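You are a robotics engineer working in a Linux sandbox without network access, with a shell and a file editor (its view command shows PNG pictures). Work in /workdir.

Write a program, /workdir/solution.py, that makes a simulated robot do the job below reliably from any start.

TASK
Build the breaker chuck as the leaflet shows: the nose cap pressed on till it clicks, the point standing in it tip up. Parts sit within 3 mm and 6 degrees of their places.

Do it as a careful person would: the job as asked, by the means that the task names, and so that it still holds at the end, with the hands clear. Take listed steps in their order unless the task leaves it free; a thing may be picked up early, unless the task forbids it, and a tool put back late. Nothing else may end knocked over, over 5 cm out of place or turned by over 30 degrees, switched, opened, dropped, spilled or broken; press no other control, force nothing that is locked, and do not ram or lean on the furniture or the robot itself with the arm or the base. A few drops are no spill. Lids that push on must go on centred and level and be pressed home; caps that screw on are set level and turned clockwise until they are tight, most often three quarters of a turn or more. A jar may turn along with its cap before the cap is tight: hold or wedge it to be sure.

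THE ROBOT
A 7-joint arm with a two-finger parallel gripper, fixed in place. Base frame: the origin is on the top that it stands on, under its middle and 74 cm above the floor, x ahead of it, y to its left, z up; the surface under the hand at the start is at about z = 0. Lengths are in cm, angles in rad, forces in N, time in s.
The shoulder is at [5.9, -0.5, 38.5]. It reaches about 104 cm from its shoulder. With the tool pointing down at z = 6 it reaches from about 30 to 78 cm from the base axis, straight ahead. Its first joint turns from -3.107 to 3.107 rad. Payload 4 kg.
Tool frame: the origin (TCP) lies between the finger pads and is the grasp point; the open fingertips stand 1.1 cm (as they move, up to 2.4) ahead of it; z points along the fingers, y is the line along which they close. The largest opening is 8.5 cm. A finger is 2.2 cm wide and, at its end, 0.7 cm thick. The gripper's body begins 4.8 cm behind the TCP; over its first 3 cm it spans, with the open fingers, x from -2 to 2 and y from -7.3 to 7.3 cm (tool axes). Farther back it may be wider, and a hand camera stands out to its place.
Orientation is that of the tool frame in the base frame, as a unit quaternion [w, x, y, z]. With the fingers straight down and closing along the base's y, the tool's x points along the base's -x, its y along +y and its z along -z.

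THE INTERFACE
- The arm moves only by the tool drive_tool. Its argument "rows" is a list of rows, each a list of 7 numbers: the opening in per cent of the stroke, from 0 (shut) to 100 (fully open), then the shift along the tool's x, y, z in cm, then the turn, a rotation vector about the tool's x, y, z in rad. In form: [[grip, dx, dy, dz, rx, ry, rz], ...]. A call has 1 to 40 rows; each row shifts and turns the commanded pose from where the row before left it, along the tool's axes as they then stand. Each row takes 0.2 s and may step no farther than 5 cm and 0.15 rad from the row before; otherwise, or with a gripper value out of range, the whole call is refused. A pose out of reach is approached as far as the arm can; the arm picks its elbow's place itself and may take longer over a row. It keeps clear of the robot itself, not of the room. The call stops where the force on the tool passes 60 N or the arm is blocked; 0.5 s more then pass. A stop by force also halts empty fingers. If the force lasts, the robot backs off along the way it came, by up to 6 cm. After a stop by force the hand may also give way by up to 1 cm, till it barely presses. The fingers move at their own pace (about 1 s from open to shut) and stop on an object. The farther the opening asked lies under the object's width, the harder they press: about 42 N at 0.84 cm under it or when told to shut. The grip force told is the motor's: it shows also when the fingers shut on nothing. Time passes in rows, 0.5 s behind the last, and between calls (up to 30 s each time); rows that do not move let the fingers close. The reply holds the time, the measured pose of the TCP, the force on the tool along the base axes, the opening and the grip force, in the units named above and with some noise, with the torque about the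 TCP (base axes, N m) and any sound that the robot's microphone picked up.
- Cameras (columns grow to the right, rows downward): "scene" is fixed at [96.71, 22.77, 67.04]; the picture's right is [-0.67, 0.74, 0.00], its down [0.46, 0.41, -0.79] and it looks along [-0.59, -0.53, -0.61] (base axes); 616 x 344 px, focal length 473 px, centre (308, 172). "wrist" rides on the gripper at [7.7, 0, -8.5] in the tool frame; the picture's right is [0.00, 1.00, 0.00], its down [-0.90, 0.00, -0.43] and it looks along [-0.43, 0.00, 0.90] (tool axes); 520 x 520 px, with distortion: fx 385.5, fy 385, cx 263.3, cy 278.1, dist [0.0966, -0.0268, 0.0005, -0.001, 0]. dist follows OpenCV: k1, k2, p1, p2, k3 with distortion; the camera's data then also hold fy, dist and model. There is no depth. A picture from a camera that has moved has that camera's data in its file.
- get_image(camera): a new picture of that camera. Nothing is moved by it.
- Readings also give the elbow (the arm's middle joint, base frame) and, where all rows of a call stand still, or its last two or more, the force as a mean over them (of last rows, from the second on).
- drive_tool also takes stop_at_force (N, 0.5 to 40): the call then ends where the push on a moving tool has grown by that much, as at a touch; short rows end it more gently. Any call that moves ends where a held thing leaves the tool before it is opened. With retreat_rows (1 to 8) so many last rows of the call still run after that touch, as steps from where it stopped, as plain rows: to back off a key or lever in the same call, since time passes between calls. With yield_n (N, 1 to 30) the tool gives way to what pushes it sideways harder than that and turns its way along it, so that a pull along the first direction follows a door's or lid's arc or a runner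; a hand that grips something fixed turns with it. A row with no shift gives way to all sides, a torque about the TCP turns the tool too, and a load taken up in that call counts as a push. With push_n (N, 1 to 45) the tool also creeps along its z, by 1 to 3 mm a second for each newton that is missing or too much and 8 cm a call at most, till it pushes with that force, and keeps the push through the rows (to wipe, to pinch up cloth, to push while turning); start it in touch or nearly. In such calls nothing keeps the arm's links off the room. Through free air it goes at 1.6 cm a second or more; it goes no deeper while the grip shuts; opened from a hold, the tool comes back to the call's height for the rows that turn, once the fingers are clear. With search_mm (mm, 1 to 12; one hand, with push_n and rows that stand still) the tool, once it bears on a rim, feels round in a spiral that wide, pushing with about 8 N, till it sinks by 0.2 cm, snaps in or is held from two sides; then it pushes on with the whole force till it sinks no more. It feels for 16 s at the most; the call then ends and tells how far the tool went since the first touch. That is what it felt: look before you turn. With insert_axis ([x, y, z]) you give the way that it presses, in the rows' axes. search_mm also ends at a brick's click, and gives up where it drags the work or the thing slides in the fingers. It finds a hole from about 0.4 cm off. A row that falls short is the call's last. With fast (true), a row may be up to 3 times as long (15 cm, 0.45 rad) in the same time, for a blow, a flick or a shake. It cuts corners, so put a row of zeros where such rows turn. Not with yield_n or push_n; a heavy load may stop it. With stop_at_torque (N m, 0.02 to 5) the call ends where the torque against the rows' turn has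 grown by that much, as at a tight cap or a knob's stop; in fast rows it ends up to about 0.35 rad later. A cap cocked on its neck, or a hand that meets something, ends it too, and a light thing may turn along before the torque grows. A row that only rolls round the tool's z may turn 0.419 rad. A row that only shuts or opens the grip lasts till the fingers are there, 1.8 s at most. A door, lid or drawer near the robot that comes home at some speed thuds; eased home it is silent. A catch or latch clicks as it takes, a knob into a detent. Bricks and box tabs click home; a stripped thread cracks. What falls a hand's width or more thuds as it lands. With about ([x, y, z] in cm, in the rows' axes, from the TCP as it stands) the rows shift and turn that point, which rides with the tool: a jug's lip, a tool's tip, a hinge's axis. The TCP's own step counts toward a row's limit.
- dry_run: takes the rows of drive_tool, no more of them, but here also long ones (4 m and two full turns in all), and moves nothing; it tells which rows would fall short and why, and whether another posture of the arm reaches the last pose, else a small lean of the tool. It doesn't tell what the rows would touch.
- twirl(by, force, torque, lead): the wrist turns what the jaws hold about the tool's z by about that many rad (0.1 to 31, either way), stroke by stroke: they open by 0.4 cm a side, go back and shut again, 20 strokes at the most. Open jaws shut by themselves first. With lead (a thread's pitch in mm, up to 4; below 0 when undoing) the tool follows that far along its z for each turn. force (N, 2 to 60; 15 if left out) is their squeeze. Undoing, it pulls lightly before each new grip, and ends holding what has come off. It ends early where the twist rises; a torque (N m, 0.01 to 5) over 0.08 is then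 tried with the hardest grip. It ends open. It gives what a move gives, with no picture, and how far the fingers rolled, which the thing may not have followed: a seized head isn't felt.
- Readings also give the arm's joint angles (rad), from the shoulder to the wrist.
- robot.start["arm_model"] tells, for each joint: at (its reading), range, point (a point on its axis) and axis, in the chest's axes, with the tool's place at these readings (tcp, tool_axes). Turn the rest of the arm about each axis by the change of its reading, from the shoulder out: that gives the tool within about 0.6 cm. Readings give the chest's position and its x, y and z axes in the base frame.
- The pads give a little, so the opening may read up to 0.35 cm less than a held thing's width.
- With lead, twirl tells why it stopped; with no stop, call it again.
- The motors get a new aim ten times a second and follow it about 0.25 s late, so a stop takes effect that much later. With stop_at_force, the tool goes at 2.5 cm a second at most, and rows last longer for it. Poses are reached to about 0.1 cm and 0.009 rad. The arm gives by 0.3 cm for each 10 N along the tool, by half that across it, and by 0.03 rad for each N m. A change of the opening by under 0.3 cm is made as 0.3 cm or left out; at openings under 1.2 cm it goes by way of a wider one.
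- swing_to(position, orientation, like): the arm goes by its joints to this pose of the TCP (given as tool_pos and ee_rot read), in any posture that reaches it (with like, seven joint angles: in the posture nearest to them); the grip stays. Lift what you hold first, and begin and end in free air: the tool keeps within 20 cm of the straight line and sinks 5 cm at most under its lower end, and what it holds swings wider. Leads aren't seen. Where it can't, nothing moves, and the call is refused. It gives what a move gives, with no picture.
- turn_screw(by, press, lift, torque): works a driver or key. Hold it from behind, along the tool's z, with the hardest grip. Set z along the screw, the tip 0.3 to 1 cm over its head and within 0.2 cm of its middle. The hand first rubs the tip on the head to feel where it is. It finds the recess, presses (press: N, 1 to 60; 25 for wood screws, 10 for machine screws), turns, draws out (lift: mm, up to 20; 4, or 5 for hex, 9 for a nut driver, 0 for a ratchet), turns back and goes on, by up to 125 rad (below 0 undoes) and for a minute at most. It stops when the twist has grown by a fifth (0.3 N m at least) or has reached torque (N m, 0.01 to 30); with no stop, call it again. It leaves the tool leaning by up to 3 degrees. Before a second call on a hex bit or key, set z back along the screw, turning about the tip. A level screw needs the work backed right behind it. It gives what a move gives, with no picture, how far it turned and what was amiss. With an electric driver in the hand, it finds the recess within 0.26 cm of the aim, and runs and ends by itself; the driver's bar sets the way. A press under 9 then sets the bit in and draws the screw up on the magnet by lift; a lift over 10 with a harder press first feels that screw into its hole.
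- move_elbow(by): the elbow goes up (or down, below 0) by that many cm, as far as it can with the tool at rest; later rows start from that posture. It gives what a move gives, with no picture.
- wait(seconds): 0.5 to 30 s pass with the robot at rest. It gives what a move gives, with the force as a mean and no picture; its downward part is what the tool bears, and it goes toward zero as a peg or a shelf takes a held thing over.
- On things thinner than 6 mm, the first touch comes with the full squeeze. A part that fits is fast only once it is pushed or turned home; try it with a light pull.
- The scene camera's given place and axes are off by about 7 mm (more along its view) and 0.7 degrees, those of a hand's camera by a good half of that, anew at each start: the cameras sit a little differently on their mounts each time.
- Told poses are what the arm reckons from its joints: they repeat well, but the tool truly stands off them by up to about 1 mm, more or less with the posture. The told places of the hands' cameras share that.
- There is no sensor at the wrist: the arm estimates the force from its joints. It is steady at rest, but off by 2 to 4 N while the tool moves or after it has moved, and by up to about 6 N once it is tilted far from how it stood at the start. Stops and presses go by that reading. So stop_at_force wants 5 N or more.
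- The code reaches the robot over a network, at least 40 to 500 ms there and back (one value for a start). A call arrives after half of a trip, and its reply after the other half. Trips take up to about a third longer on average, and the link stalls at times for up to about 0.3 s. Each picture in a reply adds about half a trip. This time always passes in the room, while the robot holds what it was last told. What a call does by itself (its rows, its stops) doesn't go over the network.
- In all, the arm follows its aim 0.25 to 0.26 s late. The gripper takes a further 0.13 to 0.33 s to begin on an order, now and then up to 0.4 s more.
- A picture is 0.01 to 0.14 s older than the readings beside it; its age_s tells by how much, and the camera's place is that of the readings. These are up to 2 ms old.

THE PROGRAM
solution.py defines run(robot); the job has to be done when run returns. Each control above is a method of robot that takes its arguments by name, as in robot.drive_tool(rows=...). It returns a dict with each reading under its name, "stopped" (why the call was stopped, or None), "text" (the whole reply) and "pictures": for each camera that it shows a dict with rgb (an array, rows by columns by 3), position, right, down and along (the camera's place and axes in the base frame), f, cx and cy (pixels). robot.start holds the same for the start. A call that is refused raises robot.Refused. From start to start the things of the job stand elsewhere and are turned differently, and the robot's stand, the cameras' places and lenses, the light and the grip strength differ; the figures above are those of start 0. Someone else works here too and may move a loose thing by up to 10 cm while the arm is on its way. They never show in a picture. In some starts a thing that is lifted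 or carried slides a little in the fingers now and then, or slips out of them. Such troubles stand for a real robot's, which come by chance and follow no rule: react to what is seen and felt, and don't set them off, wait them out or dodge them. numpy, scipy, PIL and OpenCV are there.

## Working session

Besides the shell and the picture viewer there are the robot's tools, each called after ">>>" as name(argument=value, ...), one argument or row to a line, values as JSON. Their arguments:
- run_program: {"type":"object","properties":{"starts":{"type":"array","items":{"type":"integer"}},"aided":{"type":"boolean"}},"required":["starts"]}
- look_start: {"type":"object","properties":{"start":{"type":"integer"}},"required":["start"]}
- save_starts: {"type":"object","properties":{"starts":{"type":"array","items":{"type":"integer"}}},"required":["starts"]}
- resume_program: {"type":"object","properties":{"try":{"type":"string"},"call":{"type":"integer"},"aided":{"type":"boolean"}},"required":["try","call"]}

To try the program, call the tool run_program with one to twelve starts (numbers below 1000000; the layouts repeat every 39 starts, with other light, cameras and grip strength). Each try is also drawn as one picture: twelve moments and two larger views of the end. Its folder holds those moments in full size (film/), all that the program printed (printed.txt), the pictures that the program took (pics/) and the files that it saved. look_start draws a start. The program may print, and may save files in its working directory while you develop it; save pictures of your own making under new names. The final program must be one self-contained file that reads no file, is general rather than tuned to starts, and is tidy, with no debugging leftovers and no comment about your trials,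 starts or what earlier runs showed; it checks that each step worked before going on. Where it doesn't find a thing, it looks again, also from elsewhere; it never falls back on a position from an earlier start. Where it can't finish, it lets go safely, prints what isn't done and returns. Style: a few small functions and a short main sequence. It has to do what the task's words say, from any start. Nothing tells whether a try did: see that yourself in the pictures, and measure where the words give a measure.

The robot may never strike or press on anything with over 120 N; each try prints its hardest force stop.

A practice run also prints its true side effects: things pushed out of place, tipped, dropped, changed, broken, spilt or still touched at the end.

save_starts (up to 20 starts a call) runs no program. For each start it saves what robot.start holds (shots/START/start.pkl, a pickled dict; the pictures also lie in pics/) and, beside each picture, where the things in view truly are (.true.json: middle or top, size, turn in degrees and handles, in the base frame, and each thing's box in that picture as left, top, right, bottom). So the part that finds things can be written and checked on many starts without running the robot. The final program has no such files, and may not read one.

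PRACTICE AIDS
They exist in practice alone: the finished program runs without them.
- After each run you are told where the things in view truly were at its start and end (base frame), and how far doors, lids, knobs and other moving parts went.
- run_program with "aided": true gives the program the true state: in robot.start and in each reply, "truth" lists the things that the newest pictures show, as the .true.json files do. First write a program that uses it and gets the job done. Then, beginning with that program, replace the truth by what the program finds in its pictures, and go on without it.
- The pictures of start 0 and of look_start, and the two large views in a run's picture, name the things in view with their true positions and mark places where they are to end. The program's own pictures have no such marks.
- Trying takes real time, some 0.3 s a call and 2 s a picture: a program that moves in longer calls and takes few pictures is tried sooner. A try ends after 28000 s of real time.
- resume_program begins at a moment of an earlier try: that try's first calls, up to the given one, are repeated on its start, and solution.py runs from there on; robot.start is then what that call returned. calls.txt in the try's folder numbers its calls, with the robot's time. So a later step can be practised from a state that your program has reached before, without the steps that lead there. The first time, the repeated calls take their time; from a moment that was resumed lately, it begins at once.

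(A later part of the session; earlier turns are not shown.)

>>> run_program(
  starts=[203,0,169,163,1,170],
  aided=true,
)

```text
start 203: the program ran to its end; ended at 47 s after 20 calls; force stops 0; side effects: none; picture: runs/042_start203/film.png
truly, at the start (base frame, cm): locking ring middle [63.3, -7.5, 1.1], turned 93.0 degrees; coil spring middle [54.0, -15.2, 1.2], turned -111.0 degrees; buffer ring middle [70.7, -13.3, 0.6], turned -28.0 degrees; grip sleeve middle [45.0, -11.3, 2.0], turned -16.0 degrees; short breaker point middle [32.3, 17.1, 8.4], turned -36.0 degrees; rubber nose cap middle [38.6, 0.7, 0.9], turned 123.0 degrees
truly, at the end (base frame, cm): locking roller middle [39.4, 11.9, 3.4], turned -36.0 degrees; locking ring middle [63.3, -7.5, 1.1], turned 93.0 degrees; coil spring middle [54.0, -15.2, 1.2], turned -111.0 degrees; buffer ring middle [70.7, -13.3, 0.6], turned -28.0 degrees; grip sleeve middle [45.0, -11.3, 2.0], turned -16.0 degrees; short breaker point middle [32.3, 17.1, 8.4], turned -36.0 degrees; rubber nose cap middle [38.6, 0.7, 0.9], turned 123.0 degrees; chuck leaflet middle [58.4, 27.3, 13.3], turned -49.0 degrees
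[20] SETBACK there is no free way
Trying again: there is no free way.
[20] SETBACK there is no free way
Trying again: there is no free way.
[20] SETBACK there is no free way
Trying again: there is no free way.
[20] SETBACK there is no free way
Trying again: there is no free way.
[20] SETBACK there is no free way
Trying again: there is no free way.
[20] SETBACK there is no free way
Trying again: there is no free way.
[20] SETBACK there is no free way
Trying again: there is no free way.
[20] SETBACK there is no free way
Trying again: there is no free way.
[20] SETBACK there is no free way
Trying again: there is no free way.
[20] SETBACK there is no free way
[20] Traceback (most recent call last):
  File "solution.py", line 1589, in run
    try: _run(_Spy(robot))
         ~~~~^^^^^^^^^^^^^
  File "solution.py", line 1576, in run
    persist(arm, where, survey)
    ~~~~~~~^^^^^^^^^^^^^^^^^^^^
  File "solution.py", line 1476, in persist
    return step(arm, where, *what)
  File "solution.py", line 1090, in survey
    view, before = look_at(arm, where, where[SPINDLE][:3, 3], 55), dict(where)
                   ~~~~~~~^^^^^^^^^^^^^^^^^^^^^^^^^^^^^^^^^^^^^^^
  File "solution.py", line 912, in look_at
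    arm.travel(tools[cost.argmin()], where)
    ~~~~~~~~~~^^^^^^^^^^^^^^^^^^^^^^^^^^^^^
  File "solution.py", line 871, in travel
    raise Setback("there is no free way")
<run_path>.Setback: there is no free way

calls 20 cpu 13

start 0: the program ran to its end; ended at 54 s after 20 calls; force stops 0; side effects: none; picture: runs/042_start0/film.png
truly, at the start (base frame, cm): locking roller middle [69.7, -20.6, 3.4], turned -171.0 degrees; locking roller middle [65.5, -21.3, 3.4], turned -171.0 degrees; locking ring middle [48.7, -32.3, 1.1], turned -19.0 degrees; coil spring middle [18.8, -28.6, 1.2], turned -153.0 degrees; buffer ring middle [28.8, -37.9, 0.6], turned -36.0 degrees; grip sleeve middle [27.1, -14.5, 2.0], turned -75.0 degrees; short breaker point middle [74.2, -19.9, 8.4], turned -171.0 degrees; rubber nose cap middle [29.3, -28.2, 0.9], turned -6.0 degrees; chuck leaflet middle [55.5, -51.1, 13.3], turned -171.0 degrees
truly, at the end (base frame, cm): locking roller middle [69.7, -20.6, 3.4], turned -171.0 degrees; locking roller middle [65.5, -21.3, 3.4], turned -171.0 degrees; locking ring middle [48.7, -32.3, 1.1], turned -19.0 degrees; coil spring middle [18.8, -28.6, 1.2], turned -153.0 degrees; buffer ring middle [28.8, -37.9, 0.6], turned -36.0 degrees; grip sleeve middle [27.1, -14.5, 2.0], turned -75.0 degrees; short breaker point middle [74.2, -19.9, 8.4], turned -171.0 degrees; rubber nose cap middle [29.3, -28.2, 0.9], turned -6.0 degrees; chuck leaflet middle [55.5, -51.1, 13.3], turned -171.0 degrees
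[20] SETBACK there is no free way
Trying again: there is no free way.
[20] SETBACK there is no free way
Trying again: there is no free way.
[20] SETBACK there is no free way
Trying again: there is no free way.
[20] SETBACK there is no free way
Trying again: there is no free way.
[20] SETBACK there is no free way
Trying again: there is no free way.
[20] SETBACK there is no free way
Trying again: there is no free way.
[20] SETBACK there is no free way
Trying again: there is no free way.
[20] SETBACK there is no free way
Trying again: there is no free way.
[20] SETBACK there is no free way
Trying again: there is no free way.
[20] SETBACK there is no free way
[20] Traceback (most recent call last):
  File "solution.py", line 1589, in run
    try: _run(_Spy(robot))
         ~~~~^^^^^^^^^^^^^
  File "solution.py", line 1576, in run
    persist(arm, where, survey)
    ~~~~~~~^^^^^^^^^^^^^^^^^^^^
  File "solution.py", line 1476, in persist
    return step(arm, where, *what)
  File "solution.py", line 1090, in survey
    view, before = look_at(arm, where, where[SPINDLE][:3, 3], 55), dict(where)
                   ~~~~~~~^^^^^^^^^^^^^^^^^^^^^^^^^^^^^^^^^^^^^^^
  File "solution.py", line 912, in look_at
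    arm.travel(tools[cost.argmin()], where)
    ~~~~~~~~~~^^^^^^^^^^^^^^^^^^^^^^^^^^^^^
  File "solution.py", line 871, in travel
    raise Setback("there is no free way")
<run_path>.Setback: there is no free way

calls 20 cpu 13

start 169: the program ran to its end; ended at 61 s after 22 calls; force stops 0; side effects: none; picture: runs/042_start169/film.png
truly, at the start (base frame, cm): locking roller middle [20.6, 69.7, 3.4], turned -81.0 degrees; locking roller middle [21.3, 65.5, 3.4], turned -81.0 degrees; locking ring middle [5.8, 37.5, 1.1], turned -8.0 degrees; coil spring middle [27.3, 43.5, 1.2], turned -146.0 degrees; buffer ring middle [42.4, 22.4, 0.6], turned 129.0 degrees; grip sleeve middle [25.3, 33.6, 2.0], turned -33.0 degrees; short breaker point middle [19.9, 74.2, 8.4], turned -81.0 degrees; rubber nose cap middle [28.6, 60.0, 0.9], turned -56.0 degrees
truly, at the end (base frame, cm): locking roller middle [20.6, 69.7, 3.4], turned -81.0 degrees; locking roller middle [21.3, 65.5, 3.4], turned -81.0 degrees; locking ring middle [5.8, 37.5, 1.1], turned -8.0 degrees; coil spring middle [27.3, 43.5, 1.2], turned -146.0 degrees; grip sleeve middle [25.3, 33.6, 2.0], turned -33.0 degrees; short breaker point middle [19.9, 74.2, 8.4], turned -81.0 degrees; rubber nose cap middle [28.6, 60.0, 0.9], turned -56.0 degrees; chuck leaflet middle [49.4, 62.1, 13.3], turned -79.0 degrees
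[22] SETBACK there is no free way
Trying again: there is no free way.
[22] SETBACK there is no free way
Trying again: there is no free way.
[22] SETBACK there is no free way
Trying again: there is no free way.
[22] SETBACK there is no free way
Trying again: there is no free way.
[22] SETBACK there is no free way
Trying again: there is no free way.
[22] SETBACK there is no free way
Trying again: there is no free way.
[22] SETBACK there is no free way
Trying again: there is no free way.
[22] SETBACK there is no free way
Trying again: there is no free way.
[22] SETBACK there is no free way
Trying again: there is no free way.
[22] SETBACK there is no free way
[22] Traceback (most recent call last):
  File "solution.py", line 1589, in run
    try: _run(_Spy(robot))
         ~~~~^^^^^^^^^^^^^
  File "solution.py", line 1576, in run
    persist(arm, where, survey)
    ~~~~~~~^^^^^^^^^^^^^^^^^^^^
  File "solution.py", line 1476, in persist
    return step(arm, where, *what)
  File "solution.py", line 1090, in survey
    view, before = look_at(arm, where, where[SPINDLE][:3, 3], 55), dict(where)
                   ~~~~~~~^^^^^^^^^^^^^^^^^^^^^^^^^^^^^^^^^^^^^^^
  File "solution.py", line 912, in look_at
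    arm.travel(tools[cost.argmin()], where)
    ~~~~~~~~~~^^^^^^^^^^^^^^^^^^^^^^^^^^^^^
  File "solution.py", line 871, in travel
    raise Setback("there is no free way")
<run_path>.Setback: there is no free way

calls 22 cpu 13

start 163: the program ran to its end; ended at 51 s after 21 calls; force stops 0; side effects: none; picture: runs/042_start163/film.png
truly, at the start (base frame, cm): locking roller middle [56.8, 41.8, 3.4], turned -126.0 degrees; locking roller middle [54.3, 38.4, 3.4], turned -126.0 degrees; locking ring middle [47.0, 16.9, 1.1], turned -122.0 degrees; coil spring middle [36.5, 2.8, 1.2], turned -84.0 degrees; buffer ring middle [55.7, 27.2, 0.6], turned 129.0 degrees; grip sleeve middle [26.1, 29.5, 2.0], turned 90.0 degrees; short breaker point middle [59.5, 45.5, 8.4], turned -126.0 degrees; rubber nose cap middle [48.0, 46.8, 0.9], turned -69.0 degrees
truly, at the end (base frame, cm): locking roller middle [56.8, 41.8, 3.4], turned -126.0 degrees; locking roller middle [54.3, 38.4, 3.4], turned -126.0 degrees; locking ring middle [47.0, 16.9, 1.1], turned -122.0 degrees; coil spring middle [36.5, 2.8, 1.2], turned -84.0 degrees; buffer ring middle [55.7, 27.2, 0.6], turned 129.0 degrees; grip sleeve middle [26.1, 29.5, 2.0], turned 90.0 degrees; short breaker point middle [59.5, 45.5, 8.4], turned -126.0 degrees; rubber nose cap middle [48.0, 46.8, 0.9], turned -69.0 degrees; chuck leaflet middle [64.2, 7.8, 13.3], turned -129.0 degrees
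[21] SETBACK there is no free way
Trying again: there is no free way.
[21] SETBACK there is no free way
Trying again: there is no free way.
[21] SETBACK there is no free way
Trying again: there is no free way.
[21] SETBACK there is no free way
Trying again: there is no free way.
[21] SETBACK there is no free way
Trying again: there is no free way.
[21] SETBACK there is no free way
Trying again: there is no free way.
[21] SETBACK there is no free way
Trying again: there is no free way.
[21] SETBACK there is no free way
Trying again: there is no free way.
[21] SETBACK there is no free way
Trying again: there is no free way.
[21] SETBACK there is no free way
[21] Traceback (most recent call last):
  File "solution.py", line 1589, in run
    try: _run(_Spy(robot))
         ~~~~^^^^^^^^^^^^^
  File "solution.py", line 1576, in run
    persist(arm, where, survey)
    ~~~~~~~^^^^^^^^^^^^^^^^^^^^
  File "solution.py", line 1476, in persist
    return step(arm, where, *what)
  File "solution.py", line 1090, in survey
    view, before = look_at(arm, where, where[SPINDLE][:3, 3], 55), dict(where)
                   ~~~~~~~^^^^^^^^^^^^^^^^^^^^^^^^^^^^^^^^^^^^^^^
  File "solution.py", line 912, in look_at
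    arm.travel(tools[cost.argmin()], where)
    ~~~~~~~~~~^^^^^^^^^^^^^^^^^^^^^^^^^^^^^
  File "solution.py", line 871, in travel
    raise Setback("there is no free way")
<run_path>.Setback: there is no free way

calls 21 cpu 13

start 1: the program ran to its end; ended at 49 s after 20 calls; force stops 0; side effects: none; picture: runs/042_start1/film.png
truly, at the start (base frame, cm): locking roller middle [25.3, 30.6, 3.4], turned 9.0 degrees; locking roller middle [29.5, 31.3, 3.4], turned 9.0 degrees; locking ring middle [36.6, 13.0, 1.1], turned -38.0 degrees; coil spring middle [69.7, 33.9, 1.2], turned -152.0 degrees; buffer ring middle [69.7, 26.7, 0.6], turned 113.0 degrees; grip sleeve middle [58.0, 32.4, 2.0], turned -114.0 degrees; short breaker point middle [20.8, 29.9, 8.4], turned 9.0 degrees; rubber nose cap middle [27.0, 37.7, 0.9], turned 9.0 degrees; chuck leaflet middle [34.6, 57.3, 13.3], turned 14.0 degrees
truly, at the end (base frame, cm): locking roller middle [25.3, 30.6, 3.4], turned 9.0 degrees; locking roller middle [29.5, 31.3, 3.4], turned 9.0 degrees; locking ring middle [36.6, 13.0, 1.1], turned -38.0 degrees; coil spring middle [69.7, 33.9, 1.2], turned -152.0 degrees; buffer ring middle [69.7, 26.7, 0.6], turned 113.0 degrees; grip sleeve middle [58.0, 32.4, 2.0], turned -114.0 degrees; short breaker point middle [20.8, 29.9, 8.4], turned 9.0 degrees; rubber nose cap middle [27.0, 37.7, 0.9], turned 9.0 degrees; chuck leaflet middle [34.6, 57.3, 13.3], turned 14.0 degrees
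[20] SETBACK there is no free way
Trying again: there is no free way.
[20] SETBACK there is no free way
Trying again: there is no free way.
[20] SETBACK there is no free way
Trying again: there is no free way.
[20] SETBACK there is no free way
Trying again: there is no free way.
[20] SETBACK there is no free way
Trying again: there is no free way.
[20] SETBACK there is no free way
Trying again: there is no free way.
[20] SETBACK there is no free way
Trying again: there is no free way.
[20] SETBACK there is no free way
Trying again: there is no free way.
[20] SETBACK there is no free way
Trying again: there is no free way.
[20] SETBACK there is no free way
[20] Traceback (most recent call last):
  File "solution.py", line 1589, in run
    try: _run(_Spy(robot))
         ~~~~^^^^^^^^^^^^^
  File "solution.py", line 1576, in run
    persist(arm, where, survey)
    ~~~~~~~^^^^^^^^^^^^^^^^^^^^
  File "solution.py", line 1476, in persist
    return step(arm, where, *what)
  File "solution.py", line 1090, in survey
    view, before = look_at(arm, where, where[SPINDLE][:3, 3], 55), dict(where)
                   ~~~~~~~^^^^^^^^^^^^^^^^^^^^^^^^^^^^^^^^^^^^^^^
  File "solution.py", line 912, in look_at
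    arm.travel(tools[cost.argmin()], where)
    ~~~~~~~~~~^^^^^^^^^^^^^^^^^^^^^^^^^^^^^
  File "solution.py", line 871, in travel
    raise Setback("there is no free way")
<run_path>.Setback: there is no free way

calls 20 cpu 14

start 170: the program ran to its end; ended at 47 s after 20 calls; force stops 0; side effects: none; picture: runs/042_start170/film.png
truly, at the start (base frame, cm): locking roller middle [25.3, 30.6, 3.4], turned 9.0 degrees; locking roller middle [29.5, 31.3, 3.4], turned 9.0 degrees; locking ring middle [56.8, 28.0, 1.1], turned 62.0 degrees; coil spring middle [65.0, 43.3, 1.2], turned 148.0 degrees; buffer ring middle [53.3, 38.6, 0.6], turned 163.0 degrees; grip sleeve middle [76.0, 45.4, 2.0], turned -102.0 degrees; short breaker point middle [20.8, 29.9, 8.4], turned 9.0 degrees; rubber nose cap middle [25.5, 38.6, 0.9], turned 6.0 degrees; chuck leaflet middle [31.6, 59.0, 13.3], turned 17.0 degrees; circuit board middle [-20.4, 33.5, 0.7], turned 12.0 degrees
truly, at the end (base frame, cm): locking roller middle [25.3, 30.6, 3.4], turned 9.0 degrees; locking roller middle [29.5, 31.3, 3.4], turned 9.0 degrees; locking ring middle [56.8, 28.0, 1.1], turned 62.0 degrees; coil spring middle [65.0, 43.3, 1.2], turned 148.0 degrees; buffer ring middle [53.3, 38.6, 0.6], turned 163.0 degrees; grip sleeve middle [76.0, 45.4, 2.0], turned -102.0 degrees; short breaker point middle [20.8, 29.9, 8.4], turned 9.0 degrees; rubber nose cap middle [25.5, 38.6, 0.9], turned 6.0 degrees; chuck leaflet middle [31.6, 59.0, 13.3], turned 17.0 degrees
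[20] SETBACK there is no free way
Trying again: there is no free way.
[20] SETBACK there is no free way
Trying again: there is no free way.
[20] SETBACK there is no free way
Trying again: there is no free way.
[20] SETBACK there is no free way
Trying again: there is no free way.
[20] SETBACK there is no free way
Trying again: there is no free way.
[20] SETBACK there is no free way
Trying again: there is no free way.
[20] SETBACK there is no free way
Trying again: there is no free way.
[20] SETBACK there is no free way
Trying again: there is no free way.
[20] SETBACK there is no free way
Trying again: there is no free way.
[20] SETBACK there is no free way
[20] Traceback (most recent call last):
  File "solution.py", line 1589, in run
    try: _run(_Spy(robot))
         ~~~~^^^^^^^^^^^^^
  File "solution.py", line 1576, in run
    persist(arm, where, survey)
    ~~~~~~~^^^^^^^^^^^^^^^^^^^^
  File "solution.py", line 1476, in persist
    return step(arm, where, *what)
  File "solution.py", line 1090, in survey
    view, before = look_at(arm, where, where[SPINDLE][:3, 3], 55), dict(where)
                   ~~~~~~~^^^^^^^^^^^^^^^^^^^^^^^^^^^^^^^^^^^^^^^
  File "solution.py", line 912, in look_at
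    arm.travel(tools[cost.argmin()], where)
    ~~~~~~~~~~^^^^^^^^^^^^^^^^^^^^^^^^^^^^^
  File "solution.py", line 871, in travel
    raise Setback("there is no free way")
<run_path>.Setback: there is no free way

calls 20 cpu 14
```

```bash
cd /workdir; ls; cat src/60_survey.py
```

```text
dev
final_v1.py
final_v2.py
final_v3.py
final_v4.py
final_v5.py
final_v6.py
pics
runs
shots
solution.py
src
src_v1
src_v2
src_v3
src_v4
src_v5
src_v6
src_v7
src_v8
start0
view


# ---------------------------------------------------------------- looking round

YAWS = np.arange(-180, 180, 15) * DEG
SURE, LIKELY = 0.58, 0.45       # merits of a find
WORKSPACE = np.array([40, 10]), 70      # middle and radius of a disc that covers the bench before the robot


def look_at(arm, where, place, distance, slant=0.0, sides=(0.0,)):
    """A wrist picture of the place from about this distance, slanting by this angle to one of these sides."""
    options = np.array(list(product(YAWS, np.arange(-25, 70, 10) * DEG, (1, 1.2))))
    tools = np.array([pose(place) @ tool_turn(a, t) @ pose(-apply(CAMERA, k * distance * Z))
                      for a, t, k in options])
    wanted = np.array([np.cos(slant) * Z + np.sin(slant) * level(side) for side in sides])
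    cost = arm.model.cost(tools, [0], hand_balls(STROKE), obstacles(where))
    cost += 12 * (1 - (-(tools @ CAMERA)[:, :3, 2] @ wanted.T).max(1)) + 0.5 * options[:, 1] ** 2 + 3 * options[:, 2]
    if not np.isfinite(cost.min()):
        raise Setback("there is no place to look from")
    note("look", place, options[cost.argmin()] / [DEG, DEG, 1], cost.min() - 3)  # DEV
    if arm.opening < STROKE:
        arm.grip(STROKE)
    arm.travel(tools[cost.argmin()], where)
    return arm.look()


def flanking(T, turn=0.0):
    """The two directions square to a pose's x axis, turned by this angle."""
    return heading(T[:3, 1]) + turn + np.array([0, np.pi])


def alone(view, where, thing):
    """The view without all the other things, but for those that the thing may stand on or before."""
    but = [thing, UNSEEN] + [RACK] * (thing in (*ROLLERS, POINT)) + [WALL] * (thing is LEAFLET)
    return view.without([(other, T) for other, T in obstacles(where) if other not in but], 2)


def find_anywhere(view, where, thing, strayed=False):
    """The best find near the spindle; what is farther is another workplace's. A strayed part may lie any way up."""
    near, radius = WORKSPACE if thing is SPINDLE else (where[SPINDLE][:3, 3], 60 if strayed else 44)
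    rests = thing.rests if strayed else [UPRIGHT]
    found = best_of(find(alone(view, where, thing), thing, near, radius, rest) for rest in rests)
    note("spot", thing.name, found.merit, *([found.pose[:3, 3], lean(found.pose) / DEG] if found.merit else []), level=1)  # DEV
    return Find(found.merit + 0.15 * (thing is SPINDLE), found.pose)


def loose(where):
    """The parts that stand upright on the bench."""
    return [part for part in STEPS if part in where and where[part][2, 3] < 0.1]


def spot(view, where, things):
    """Brings what is known of these upright things up to date with the picture."""
    for thing in things:
        known, clear = thing in where, alone(view, where, thing)
        if not known or in_sight(clear, thing, where[thing]):
            found = find(clear, thing, where[thing][:3, 3], 6) if known else find_anywhere(view, where, thing)
            note("refresh", thing.name, found.merit, *([found.pose[:3, 3], found.pose[:3, 3] - where[thing][:3, 3], 0] if known and found.merit else []), level=1 if known else 2)  # DEV
            if found.merit > (LIKELY if known and thing is SPINDLE else SURE):
                where[thing] = found.pose


def outlooks(arm, where):
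    """Pictures of what is under the hand, then of the whole bench."""
    if SPINDLE in where:
        middle = where[SPINDLE][:3, 3]
        places = [middle + r * level(a * DEG) for r, n in ((14, 3), (28, 6)) for a in np.arange(n) * 360 / n]
    else:
        places = [arm.model.foot + 45 * level(a * DEG) for a in (30, 0, -30, 60, 90, -65)]
    for i, place in enumerate([arm.tool[:3, 3] * [1, 1, 0], *places]):
        with suppress(Setback):
            view = look_at(arm, where, place, 50 if i else 40)
            spot(view, where, loose(where))
            yield view
        if i % 4 == 1:
            yield arm.overlook()


def inspect(arm, where, part, T):
    """Looks closely from two sides at what may be the part at this pose. Returns the find."""
    views = []
    for side in heading(T[:3, 2]) + np.array([0, np.pi]):
        with suppress(Setback):
            view = look_at(arm, {**where, part: T}, part.middle(T), 17 + 2 * part.size, 28 * DEG, [side])
            views.append(alone(view, where, part))
    found = identify(views, part, part.middle(T))
    record("inspect", part=part.name, where={k.name: v for k, v in where.items()}, T=T, views=[(v.camera, np.packbits(v.blind)) for v in views])  # DEV
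    note("inspect", part.name, found.merit, *([part.middle(found.pose), lean(found.pose) / DEG] if found.merit else []), truth(arm, part)[:34])  # DEV
    return found


def leads(arm, where, thing):
    """Finds worth following up: the clear ones as the hand looks round, then the best of the doubtful ones."""
    followed, doubtful = [], []
    for view in outlooks(arm, where):
        found = find_anywhere(view.without(followed, 4), where, thing, strayed=thing in STEPS)
        if found.merit > SURE:
            followed.append((thing, found.pose))
            yield found
        elif found.merit > 0.35:
            doubtful.append(found)
    for found in sorted(doubtful, key=lambda found: -found.merit)[:6]:
        if all(apart(found.pose, T) > 4 for _, T in followed):
            followed.append((thing, found.pose))
            yield found


def search(arm, where, thing):
    """Looks from place to place until the thing is found and noted. False if it isn't."""
    best = best_of([])
    for found in leads(arm, where, thing):
        best = best_of([best, inspect(arm, where, thing, found.pose) if thing in STEPS else found])
        if best.merit > SURE:
            break
    if best.merit > LIKELY:
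        where[thing] = best.pose
    return thing in where


def spindle_in(view, T, span):
    """The spindle's pose as this picture shows it, the pockets' direction included."""
    fits = [fit(view, SPINDLE, T @ pose(turn=a * Z), span) for a in (0, np.pi / 2)]
    return max(fits, key=lambda F: edge_match(view, SPINDLE, F))


def calibrate(arm, where):
    """Measures the spindle from several sides, and with it how the camera sits on the hand."""
    outward, sightings = heading(where[SPINDLE][:3, 3] - arm.model.foot), []
    for side, slant, distance in ((0, 0, 28), (-100, 25, 25), (0, 40, 22), (100, 25, 25)):
        view = look_at(arm, where, where[SPINDLE][:3, 3] + 4 * Z, distance, slant * DEG, [outward + side * DEG])
        T = spindle_in(view, where[SPINDLE], [1.4, 1.4, 0.4, 0.008, 0.008, 0.04])
        note("calib", T[:3, 3], heading(T[:3, 0]) / DEG, edge_match(view, SPINDLE, T))  # DEV
        if edge_match(view, SPINDLE, T) > 0.45:
            sightings.append((view, T, arm.tool))
    if len(sightings) < 3:
        del where[SPINDLE]
        raise Setback("the spindle can't be measured")
    marks = np.vstack([rectangle(4.5, 4.5, 1.5)[::6, :3], circle(1, TUBE_TOP)[::6, :3], circle(2, 3.6)[::6, :3]])
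    first = sightings[0][1]
    flip = [pose(turn=np.pi / 2 * round(turn_between(T, first)[2] / (np.pi / 2)) * Z) for _, T, _ in sightings]
    pixels = [view.project(apply(T @ F, marks)) for (view, T, _), F in zip(sightings, flip)]

    def misses(x):
        for view, _, tool in sightings:
            view.camera = tool @ CAMERA @ pose(x[:3], x[3:6])
        P = apply(pose([x[6], x[7], 0], x[8] * Z), marks)
        found = [view.project(P) - uv for (view, _, _), uv in zip(sightings, pixels)]
        return np.r_[np.ravel(found) / 2, x[:3] / 0.4, x[3:6] / 0.008]

    x = least_squares(misses, np.r_[np.zeros(6), first[:2, 3], heading(first[:3, 0])], x_scale="jac").x
    note("mount", x[:3], x[3:6] / DEG, "spindle", x[6:8], x[8] / DEG, "rms px", 2 * misses(x)[:-6].std())  # DEV
    arm.mount = CAMERA @ pose(x[:3], x[3:6])
    turns = [pose([x[6], x[7], 0], (x[8] + a) * Z) for a in (0, np.pi / 2)]
    where[SPINDLE] = max(turns, key=lambda T: sum(edge_match(view, SPINDLE, T) for view, _, _ in sightings))
    note("pockets", [sum(edge_match(view, SPINDLE, T) for view, _, _ in sightings) for T in turns])  # DEV


def stock_rack(arm, where):
    """Finds which end of the rack holds the point, and notes the parts that stand in it."""
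    for turn in (0, 0.8, -0.8):
        view = look_at(arm, where, where[RACK][:3, 3] + 6 * Z, 38, 25 * DEG, flanking(where[RACK], turn))
        rack = find(view, RACK, where[RACK][:3, 3], 7)
        if rack.merit < LIKELY:
            continue
        ends = [rack.pose @ pose(turn=a * Z) for a in (0, np.pi)]
        merits = [merit(view, POINT, fit(view, POINT, T @ pose(POINT.in_rack), [0.4, 0.4, 0, 0, 0, 0])) for T in ends]
        note("rack ends", merits, rack.merit, rack.pose[:3, 3] - where[RACK][:3, 3])  # DEV
        if max(merits) > min(merits) + 0.15:
            where[RACK] = ends[np.argmax(merits)]
            where.update({part: where[RACK] @ pose(part.in_rack) for part in STEPS if part.in_rack})
            return
    del where[RACK]
    raise Setback("the point isn't seen in the rack")


def measure_leaflet(arm, where):
    """Makes sure of the leaflet's place, since the arm has to keep clear of it."""
    T = where.pop(LEAFLET)
    view = look_at(arm, where, apply(T, [0, -6, 8]), 55, 25 * DEG, [heading(-T[:3, 1])])
    found = nudged(alone(view, where, LEAFLET), LEAFLET, T, 3)
    note("leaflet", found.merit, found.pose[:3, 3], found.pose[:3, 3] - T[:3, 3], turn_between(T, found.pose)[2] / DEG)  # DEV
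    if found.merit < LIKELY:
        raise Setback("the leaflet isn't where it was thought to be")
    where[LEAFLET] = found.pose
    spot(view, where, loose(where))


def survey(arm, where):
    """Finds everything on the bench and measures the spindle closely."""
    parts = [BUFFER, SLEEVE, SPRING, RING, CAP]
    if not where:
        view = View(arm.robot.start["pictures"]["scene"])
        spot(view, where, [SPINDLE])
        spot(view, where, [RACK, LEAFLET, *parts] if SPINDLE in where else [])
        arm.rise(43 - arm.aim[2, 3])
    for thing in (SPINDLE, RACK, LEAFLET):
        if thing not in where and not search(arm, where, thing):
            raise Setback(f"the {thing.name} is nowhere to be seen")
        if thing is SPINDLE:
            # the scene camera errs for all things much as it does for the spindle
            view, before = look_at(arm, where, where[SPINDLE][:3, 3], 55), dict(where)
            spot(view, where, [SPINDLE])
            error = before[SPINDLE][:3, 3] - where[SPINDLE][:3, 3]
            where.update({other: shifted(T, -error) for other, T in before.items() if other is not SPINDLE})
            spot(view, where, [RACK, LEAFLET, *parts])
    stock_rack(arm, where)
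    calibrate(arm, where)
    measure_leaflet(arm, where)
    for part in parts:
        if part not in where:
            search(arm, where, part)
```

```bash
cd /workdir; cat src/50_arm.py; cat dev/x10.py; cat dev/build.py
```

```text
# ---------------------------------------------------------------- moving the arm

class Setback(Exception):
    """A step did not work."""


@dataclass
class Held:
    """A part with its grip and its pose in the tool's frame; the camera sees it `bias` away from there."""
    part: Part
    grip: Grip
    pose: np.ndarray
    bias: np.ndarray = field(default_factory=lambda: np.zeros(3))

    def tool_at(self, T):
        """The tool's pose when the part has pose T."""
        return T @ inv(self.pose)

    def balls(self):
        """Balls that fill the part, like those of the hand."""
        width, height = self.part.width, self.part.height
        n = int(np.ceil(height / width))
        centres = apply(self.pose, np.outer((np.arange(n) + 0.5) * height / n, Z))
        return np.c_[centres, np.tile([np.hypot(width, height / n) / 2, 3], (n, 1))]


def obstacles(where, *but):
    """The (shape, pose) pairs that the arm has to keep clear of."""
    things = [(thing, T) for thing, T in where.items() if thing not in but] + [(STAND, UPRIGHT)]
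    if RACK not in where or LEAFLET not in where:
        return things + [(UNSEEN, UPRIGHT)]
    behind = apply(inv(where[RACK]), where[LEAFLET][:3, 3])[1] > 0
    return things + [(WALL, where[RACK] @ pose(turn=(0 if behind else np.pi) * Z))]


class Arm:
    """The robot's controls, with the commanded pose (`aim`) and the measured one (`tool`) kept track of."""

    def __init__(self, robot):
        self.robot, self.model = robot, Kinematics(robot.start)
        self.mount, self.opening, self.held, self.heard, self.offsets = CAMERA, STROKE, None, "", []
        self.read(robot.start)

    def read(self, reply, aim=None):
        w, x, y, z = reply["ee_rot"]
        self.tool = pose(reply["tool_pos"], Rotation.from_quat([x, y, z, w]).as_matrix())
        self.joints, self.width = np.array(reply["joint angles"]), reply["grip_width"]
        self.heard += str(reply.get("heard") or "")
        self.aim = self.tool if aim is None or apart(aim, self.tool) > 1.5 else aim
        self.reply = reply  # DEV
        if self.held and "left the tool" in str(reply.get("stopped")):
            raise Setback(f"the {self.held.part.name} slipped in the fingers")

    def row(self, shift=(0, 0, 0), turn=(0, 0, 0)):
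        return [float(v) for v in (100 * min(self.opening / STROKE, 1), *shift, *turn)]

    def grip(self, opening):
        self.opening = min(max(opening, 0), STROKE)
        for _ in range(3):
            reply = self.robot.drive_tool(rows=[self.row()] * 2)
            self.read(reply, self.aim)
            if not reply["stopped"]:
                break

    def let_go(self, opening):
        self.held = None
        self.grip(opening)

    def move(self, goal, step=4.0, force=None):
        """Goes straight to the goal, `step` in each row. False if a touch or a block stopped it."""
        start, way, turn = self.aim, goal[:3, 3] - self.aim[:3, 3], turn_between(self.aim, goal)
        n = int(min(40, 1 + max(np.linalg.norm(way) / step, np.linalg.norm(turn) / 0.08)))
        rows = [self.row(way / n @ (start @ pose(turn=turn * i / n))[:3, :3], turn / n) for i in range(n)]
        reply = self.robot.drive_tool(rows=rows, **({"stop_at_force": force} if force else {}))
        done = 1.0
        if reply["stopped"]:
            done = (np.array(reply["tool_pos"]) - start[:3, 3]) @ way / (way @ way + 1e-9)
        self.read(reply, shifted(start @ pose(turn=done * turn), done * way))
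        return not reply["stopped"]

    def rise(self, by, step=4.0):
        if by > 0:
            self.move(shifted(self.aim, by * Z), step)

    def swing(self, posture, goal):
        x, y, z, w = Rotation.from_matrix(goal[:3, :3]).as_quat().tolist()
        try:
            reply = self.robot.swing_to(position=goal[:3, 3].tolist(), orientation=[w, x, y, z],
                                        like=posture.tolist())
            self.read(reply, goal)
        except self.robot.Refused:
            note("REFUSED", self.joints, posture, level=-1)  # DEV
            self.move(goal, force=15)
        if apart(self.tool, goal) > 1.5 or np.linalg.norm(turn_between(self.tool, goal)) > 0.15:
            raise Setback("the arm was stopped on its way")

    def travel(self, goal, where):
        """Goes to the goal by the joints, lifting the arm at the shoulder as far as the things call for."""
        end, balls = self.model.solve(goal[None])[0], hand_balls(self.width)
        balls = np.vstack([balls, self.held.balls()]) if self.held else balls
        lift, routes = np.array([0, -1, 0, 0, 0, 0.5 * (abs(end[5]) < 1.4), 0]), []
        for a, b in product((0, 0.06, 0.15, 0.3, 0.5, 0.8), repeat=2):
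            stops = np.array([self.joints, self.joints + a * lift, end + b * lift, end])
            stops = stops.clip(*self.model.limits.T)
            path = np.vstack([np.linspace(p, q, n + 1)[1:] for p, q, n in zip(stops, stops[1:], (6, 30, 6))])
            costs = self.model.crowding(path, balls, obstacles(where))
            routes.append((costs.max() + costs.mean() + 1.5 * (a + b), stops))
        cost, stops = min(routes, key=lambda route: route[0])
        if not np.isfinite(cost + end.sum()):
            raise Setback("there is no free way")
        postures = [q for a, b in zip(stops, stops[1:])
                    for q in np.linspace(a, b, 1 + int(np.ceil(np.abs(b - a).max() / 1.3)))[1:]]
        note("travel", goal[:3, 3], "cost", cost, "lifts", stops[0, 1] - stops[1, 1], stops[3, 1] - stops[2, 1], len(postures), "q", end)  # DEV
        for q in postures[:-1]:
            self.swing(q, self.model.forward(q[None])[0][0])
        self.swing(end, goal)

    def look(self):
        """A wrist picture. The camera's told pose, less its steady offset, is the finest reading of the tool's."""
        view = View(self.robot.get_image(camera="wrist")["pictures"]["wrist"])
        told = view.camera @ inv(CAMERA)
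        self.offsets.append(self.tool[:3, 3] - told[:3, 3])
        self.tool = shifted(told, np.median(self.offsets, axis=0))
        view.camera = self.tool @ self.mount
        return view.without([(finger_shape(self.width), self.tool)])

    def overlook(self):
        return View(self.robot.get_image(camera="scene")["pictures"]["scene"])
def run(robot):
    global set_down
    robot.start = dict(robot.start, pictures={"scene": dict(robot.start["pictures"]["scene"], rgb=np.full((344, 616, 3), 90, np.uint8))})
    Arm.overlook = lambda self: View(robot.start["pictures"]["scene"])
    arm, where = Arm(robot), {}
    persist(arm, where, survey)
    note({k.name: (T[:2, 3].round(1).tolist(), round(heading(T[:3, 0]) / DEG)) for k, T in where.items()}, level=-1)
    persist(arm, where, take, SLEEVE)
    def blocked(arm, where): raise Setback("x")
    import io, contextlib
    set_down = blocked
    with contextlib.redirect_stdout(io.StringIO()): clear_hand(arm, where)
    note("end", arm.tool[:3, 3], arm.width, level=-1)
"""build.py [final] | build.py EXPERIMENT.py RUN_DIR CALL"""
import glob, sys, pickle, re
src = ''.join(open(f).read() for f in sorted(glob.glob('/workdir/src/*.py')))
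if 'final' in sys.argv: src = ''.join(l for l in src.splitlines(True) if '# DEV' not in l)
else:
    tail = open('/workdir/dev/devtail.py').read()
    if len(sys.argv) > 1:
        exp = open(sys.argv[1]).read()
        if len(sys.argv) > 2:
            d, n = sys.argv[2], int(sys.argv[3]); s = int(re.search(r'start(\d+)', d).group(1))
            start = {k: v for k, v in pickle.load(open(f'/workdir/shots/{s}/start.pkl', 'rb')).items() if k != 'pictures'}
            st = [r for r in pickle.load(open(d + '/records.pkl', 'rb')) if r['n'] <= n and r['kind'] == 'state'][-1]
            if st['n'] != n: st = dict(st, n=n); st.pop('reply')
            exp = f'RESUME = {pickle.dumps((start, st))!r}\n' + exp
        tail = tail.replace('#EXPERIMENT', exp)
    src += tail
open('/workdir/solution.py', 'w').write(src); compile(src, 'solution.py', 'exec'); print(len(src.splitlines()), 'lines')
```

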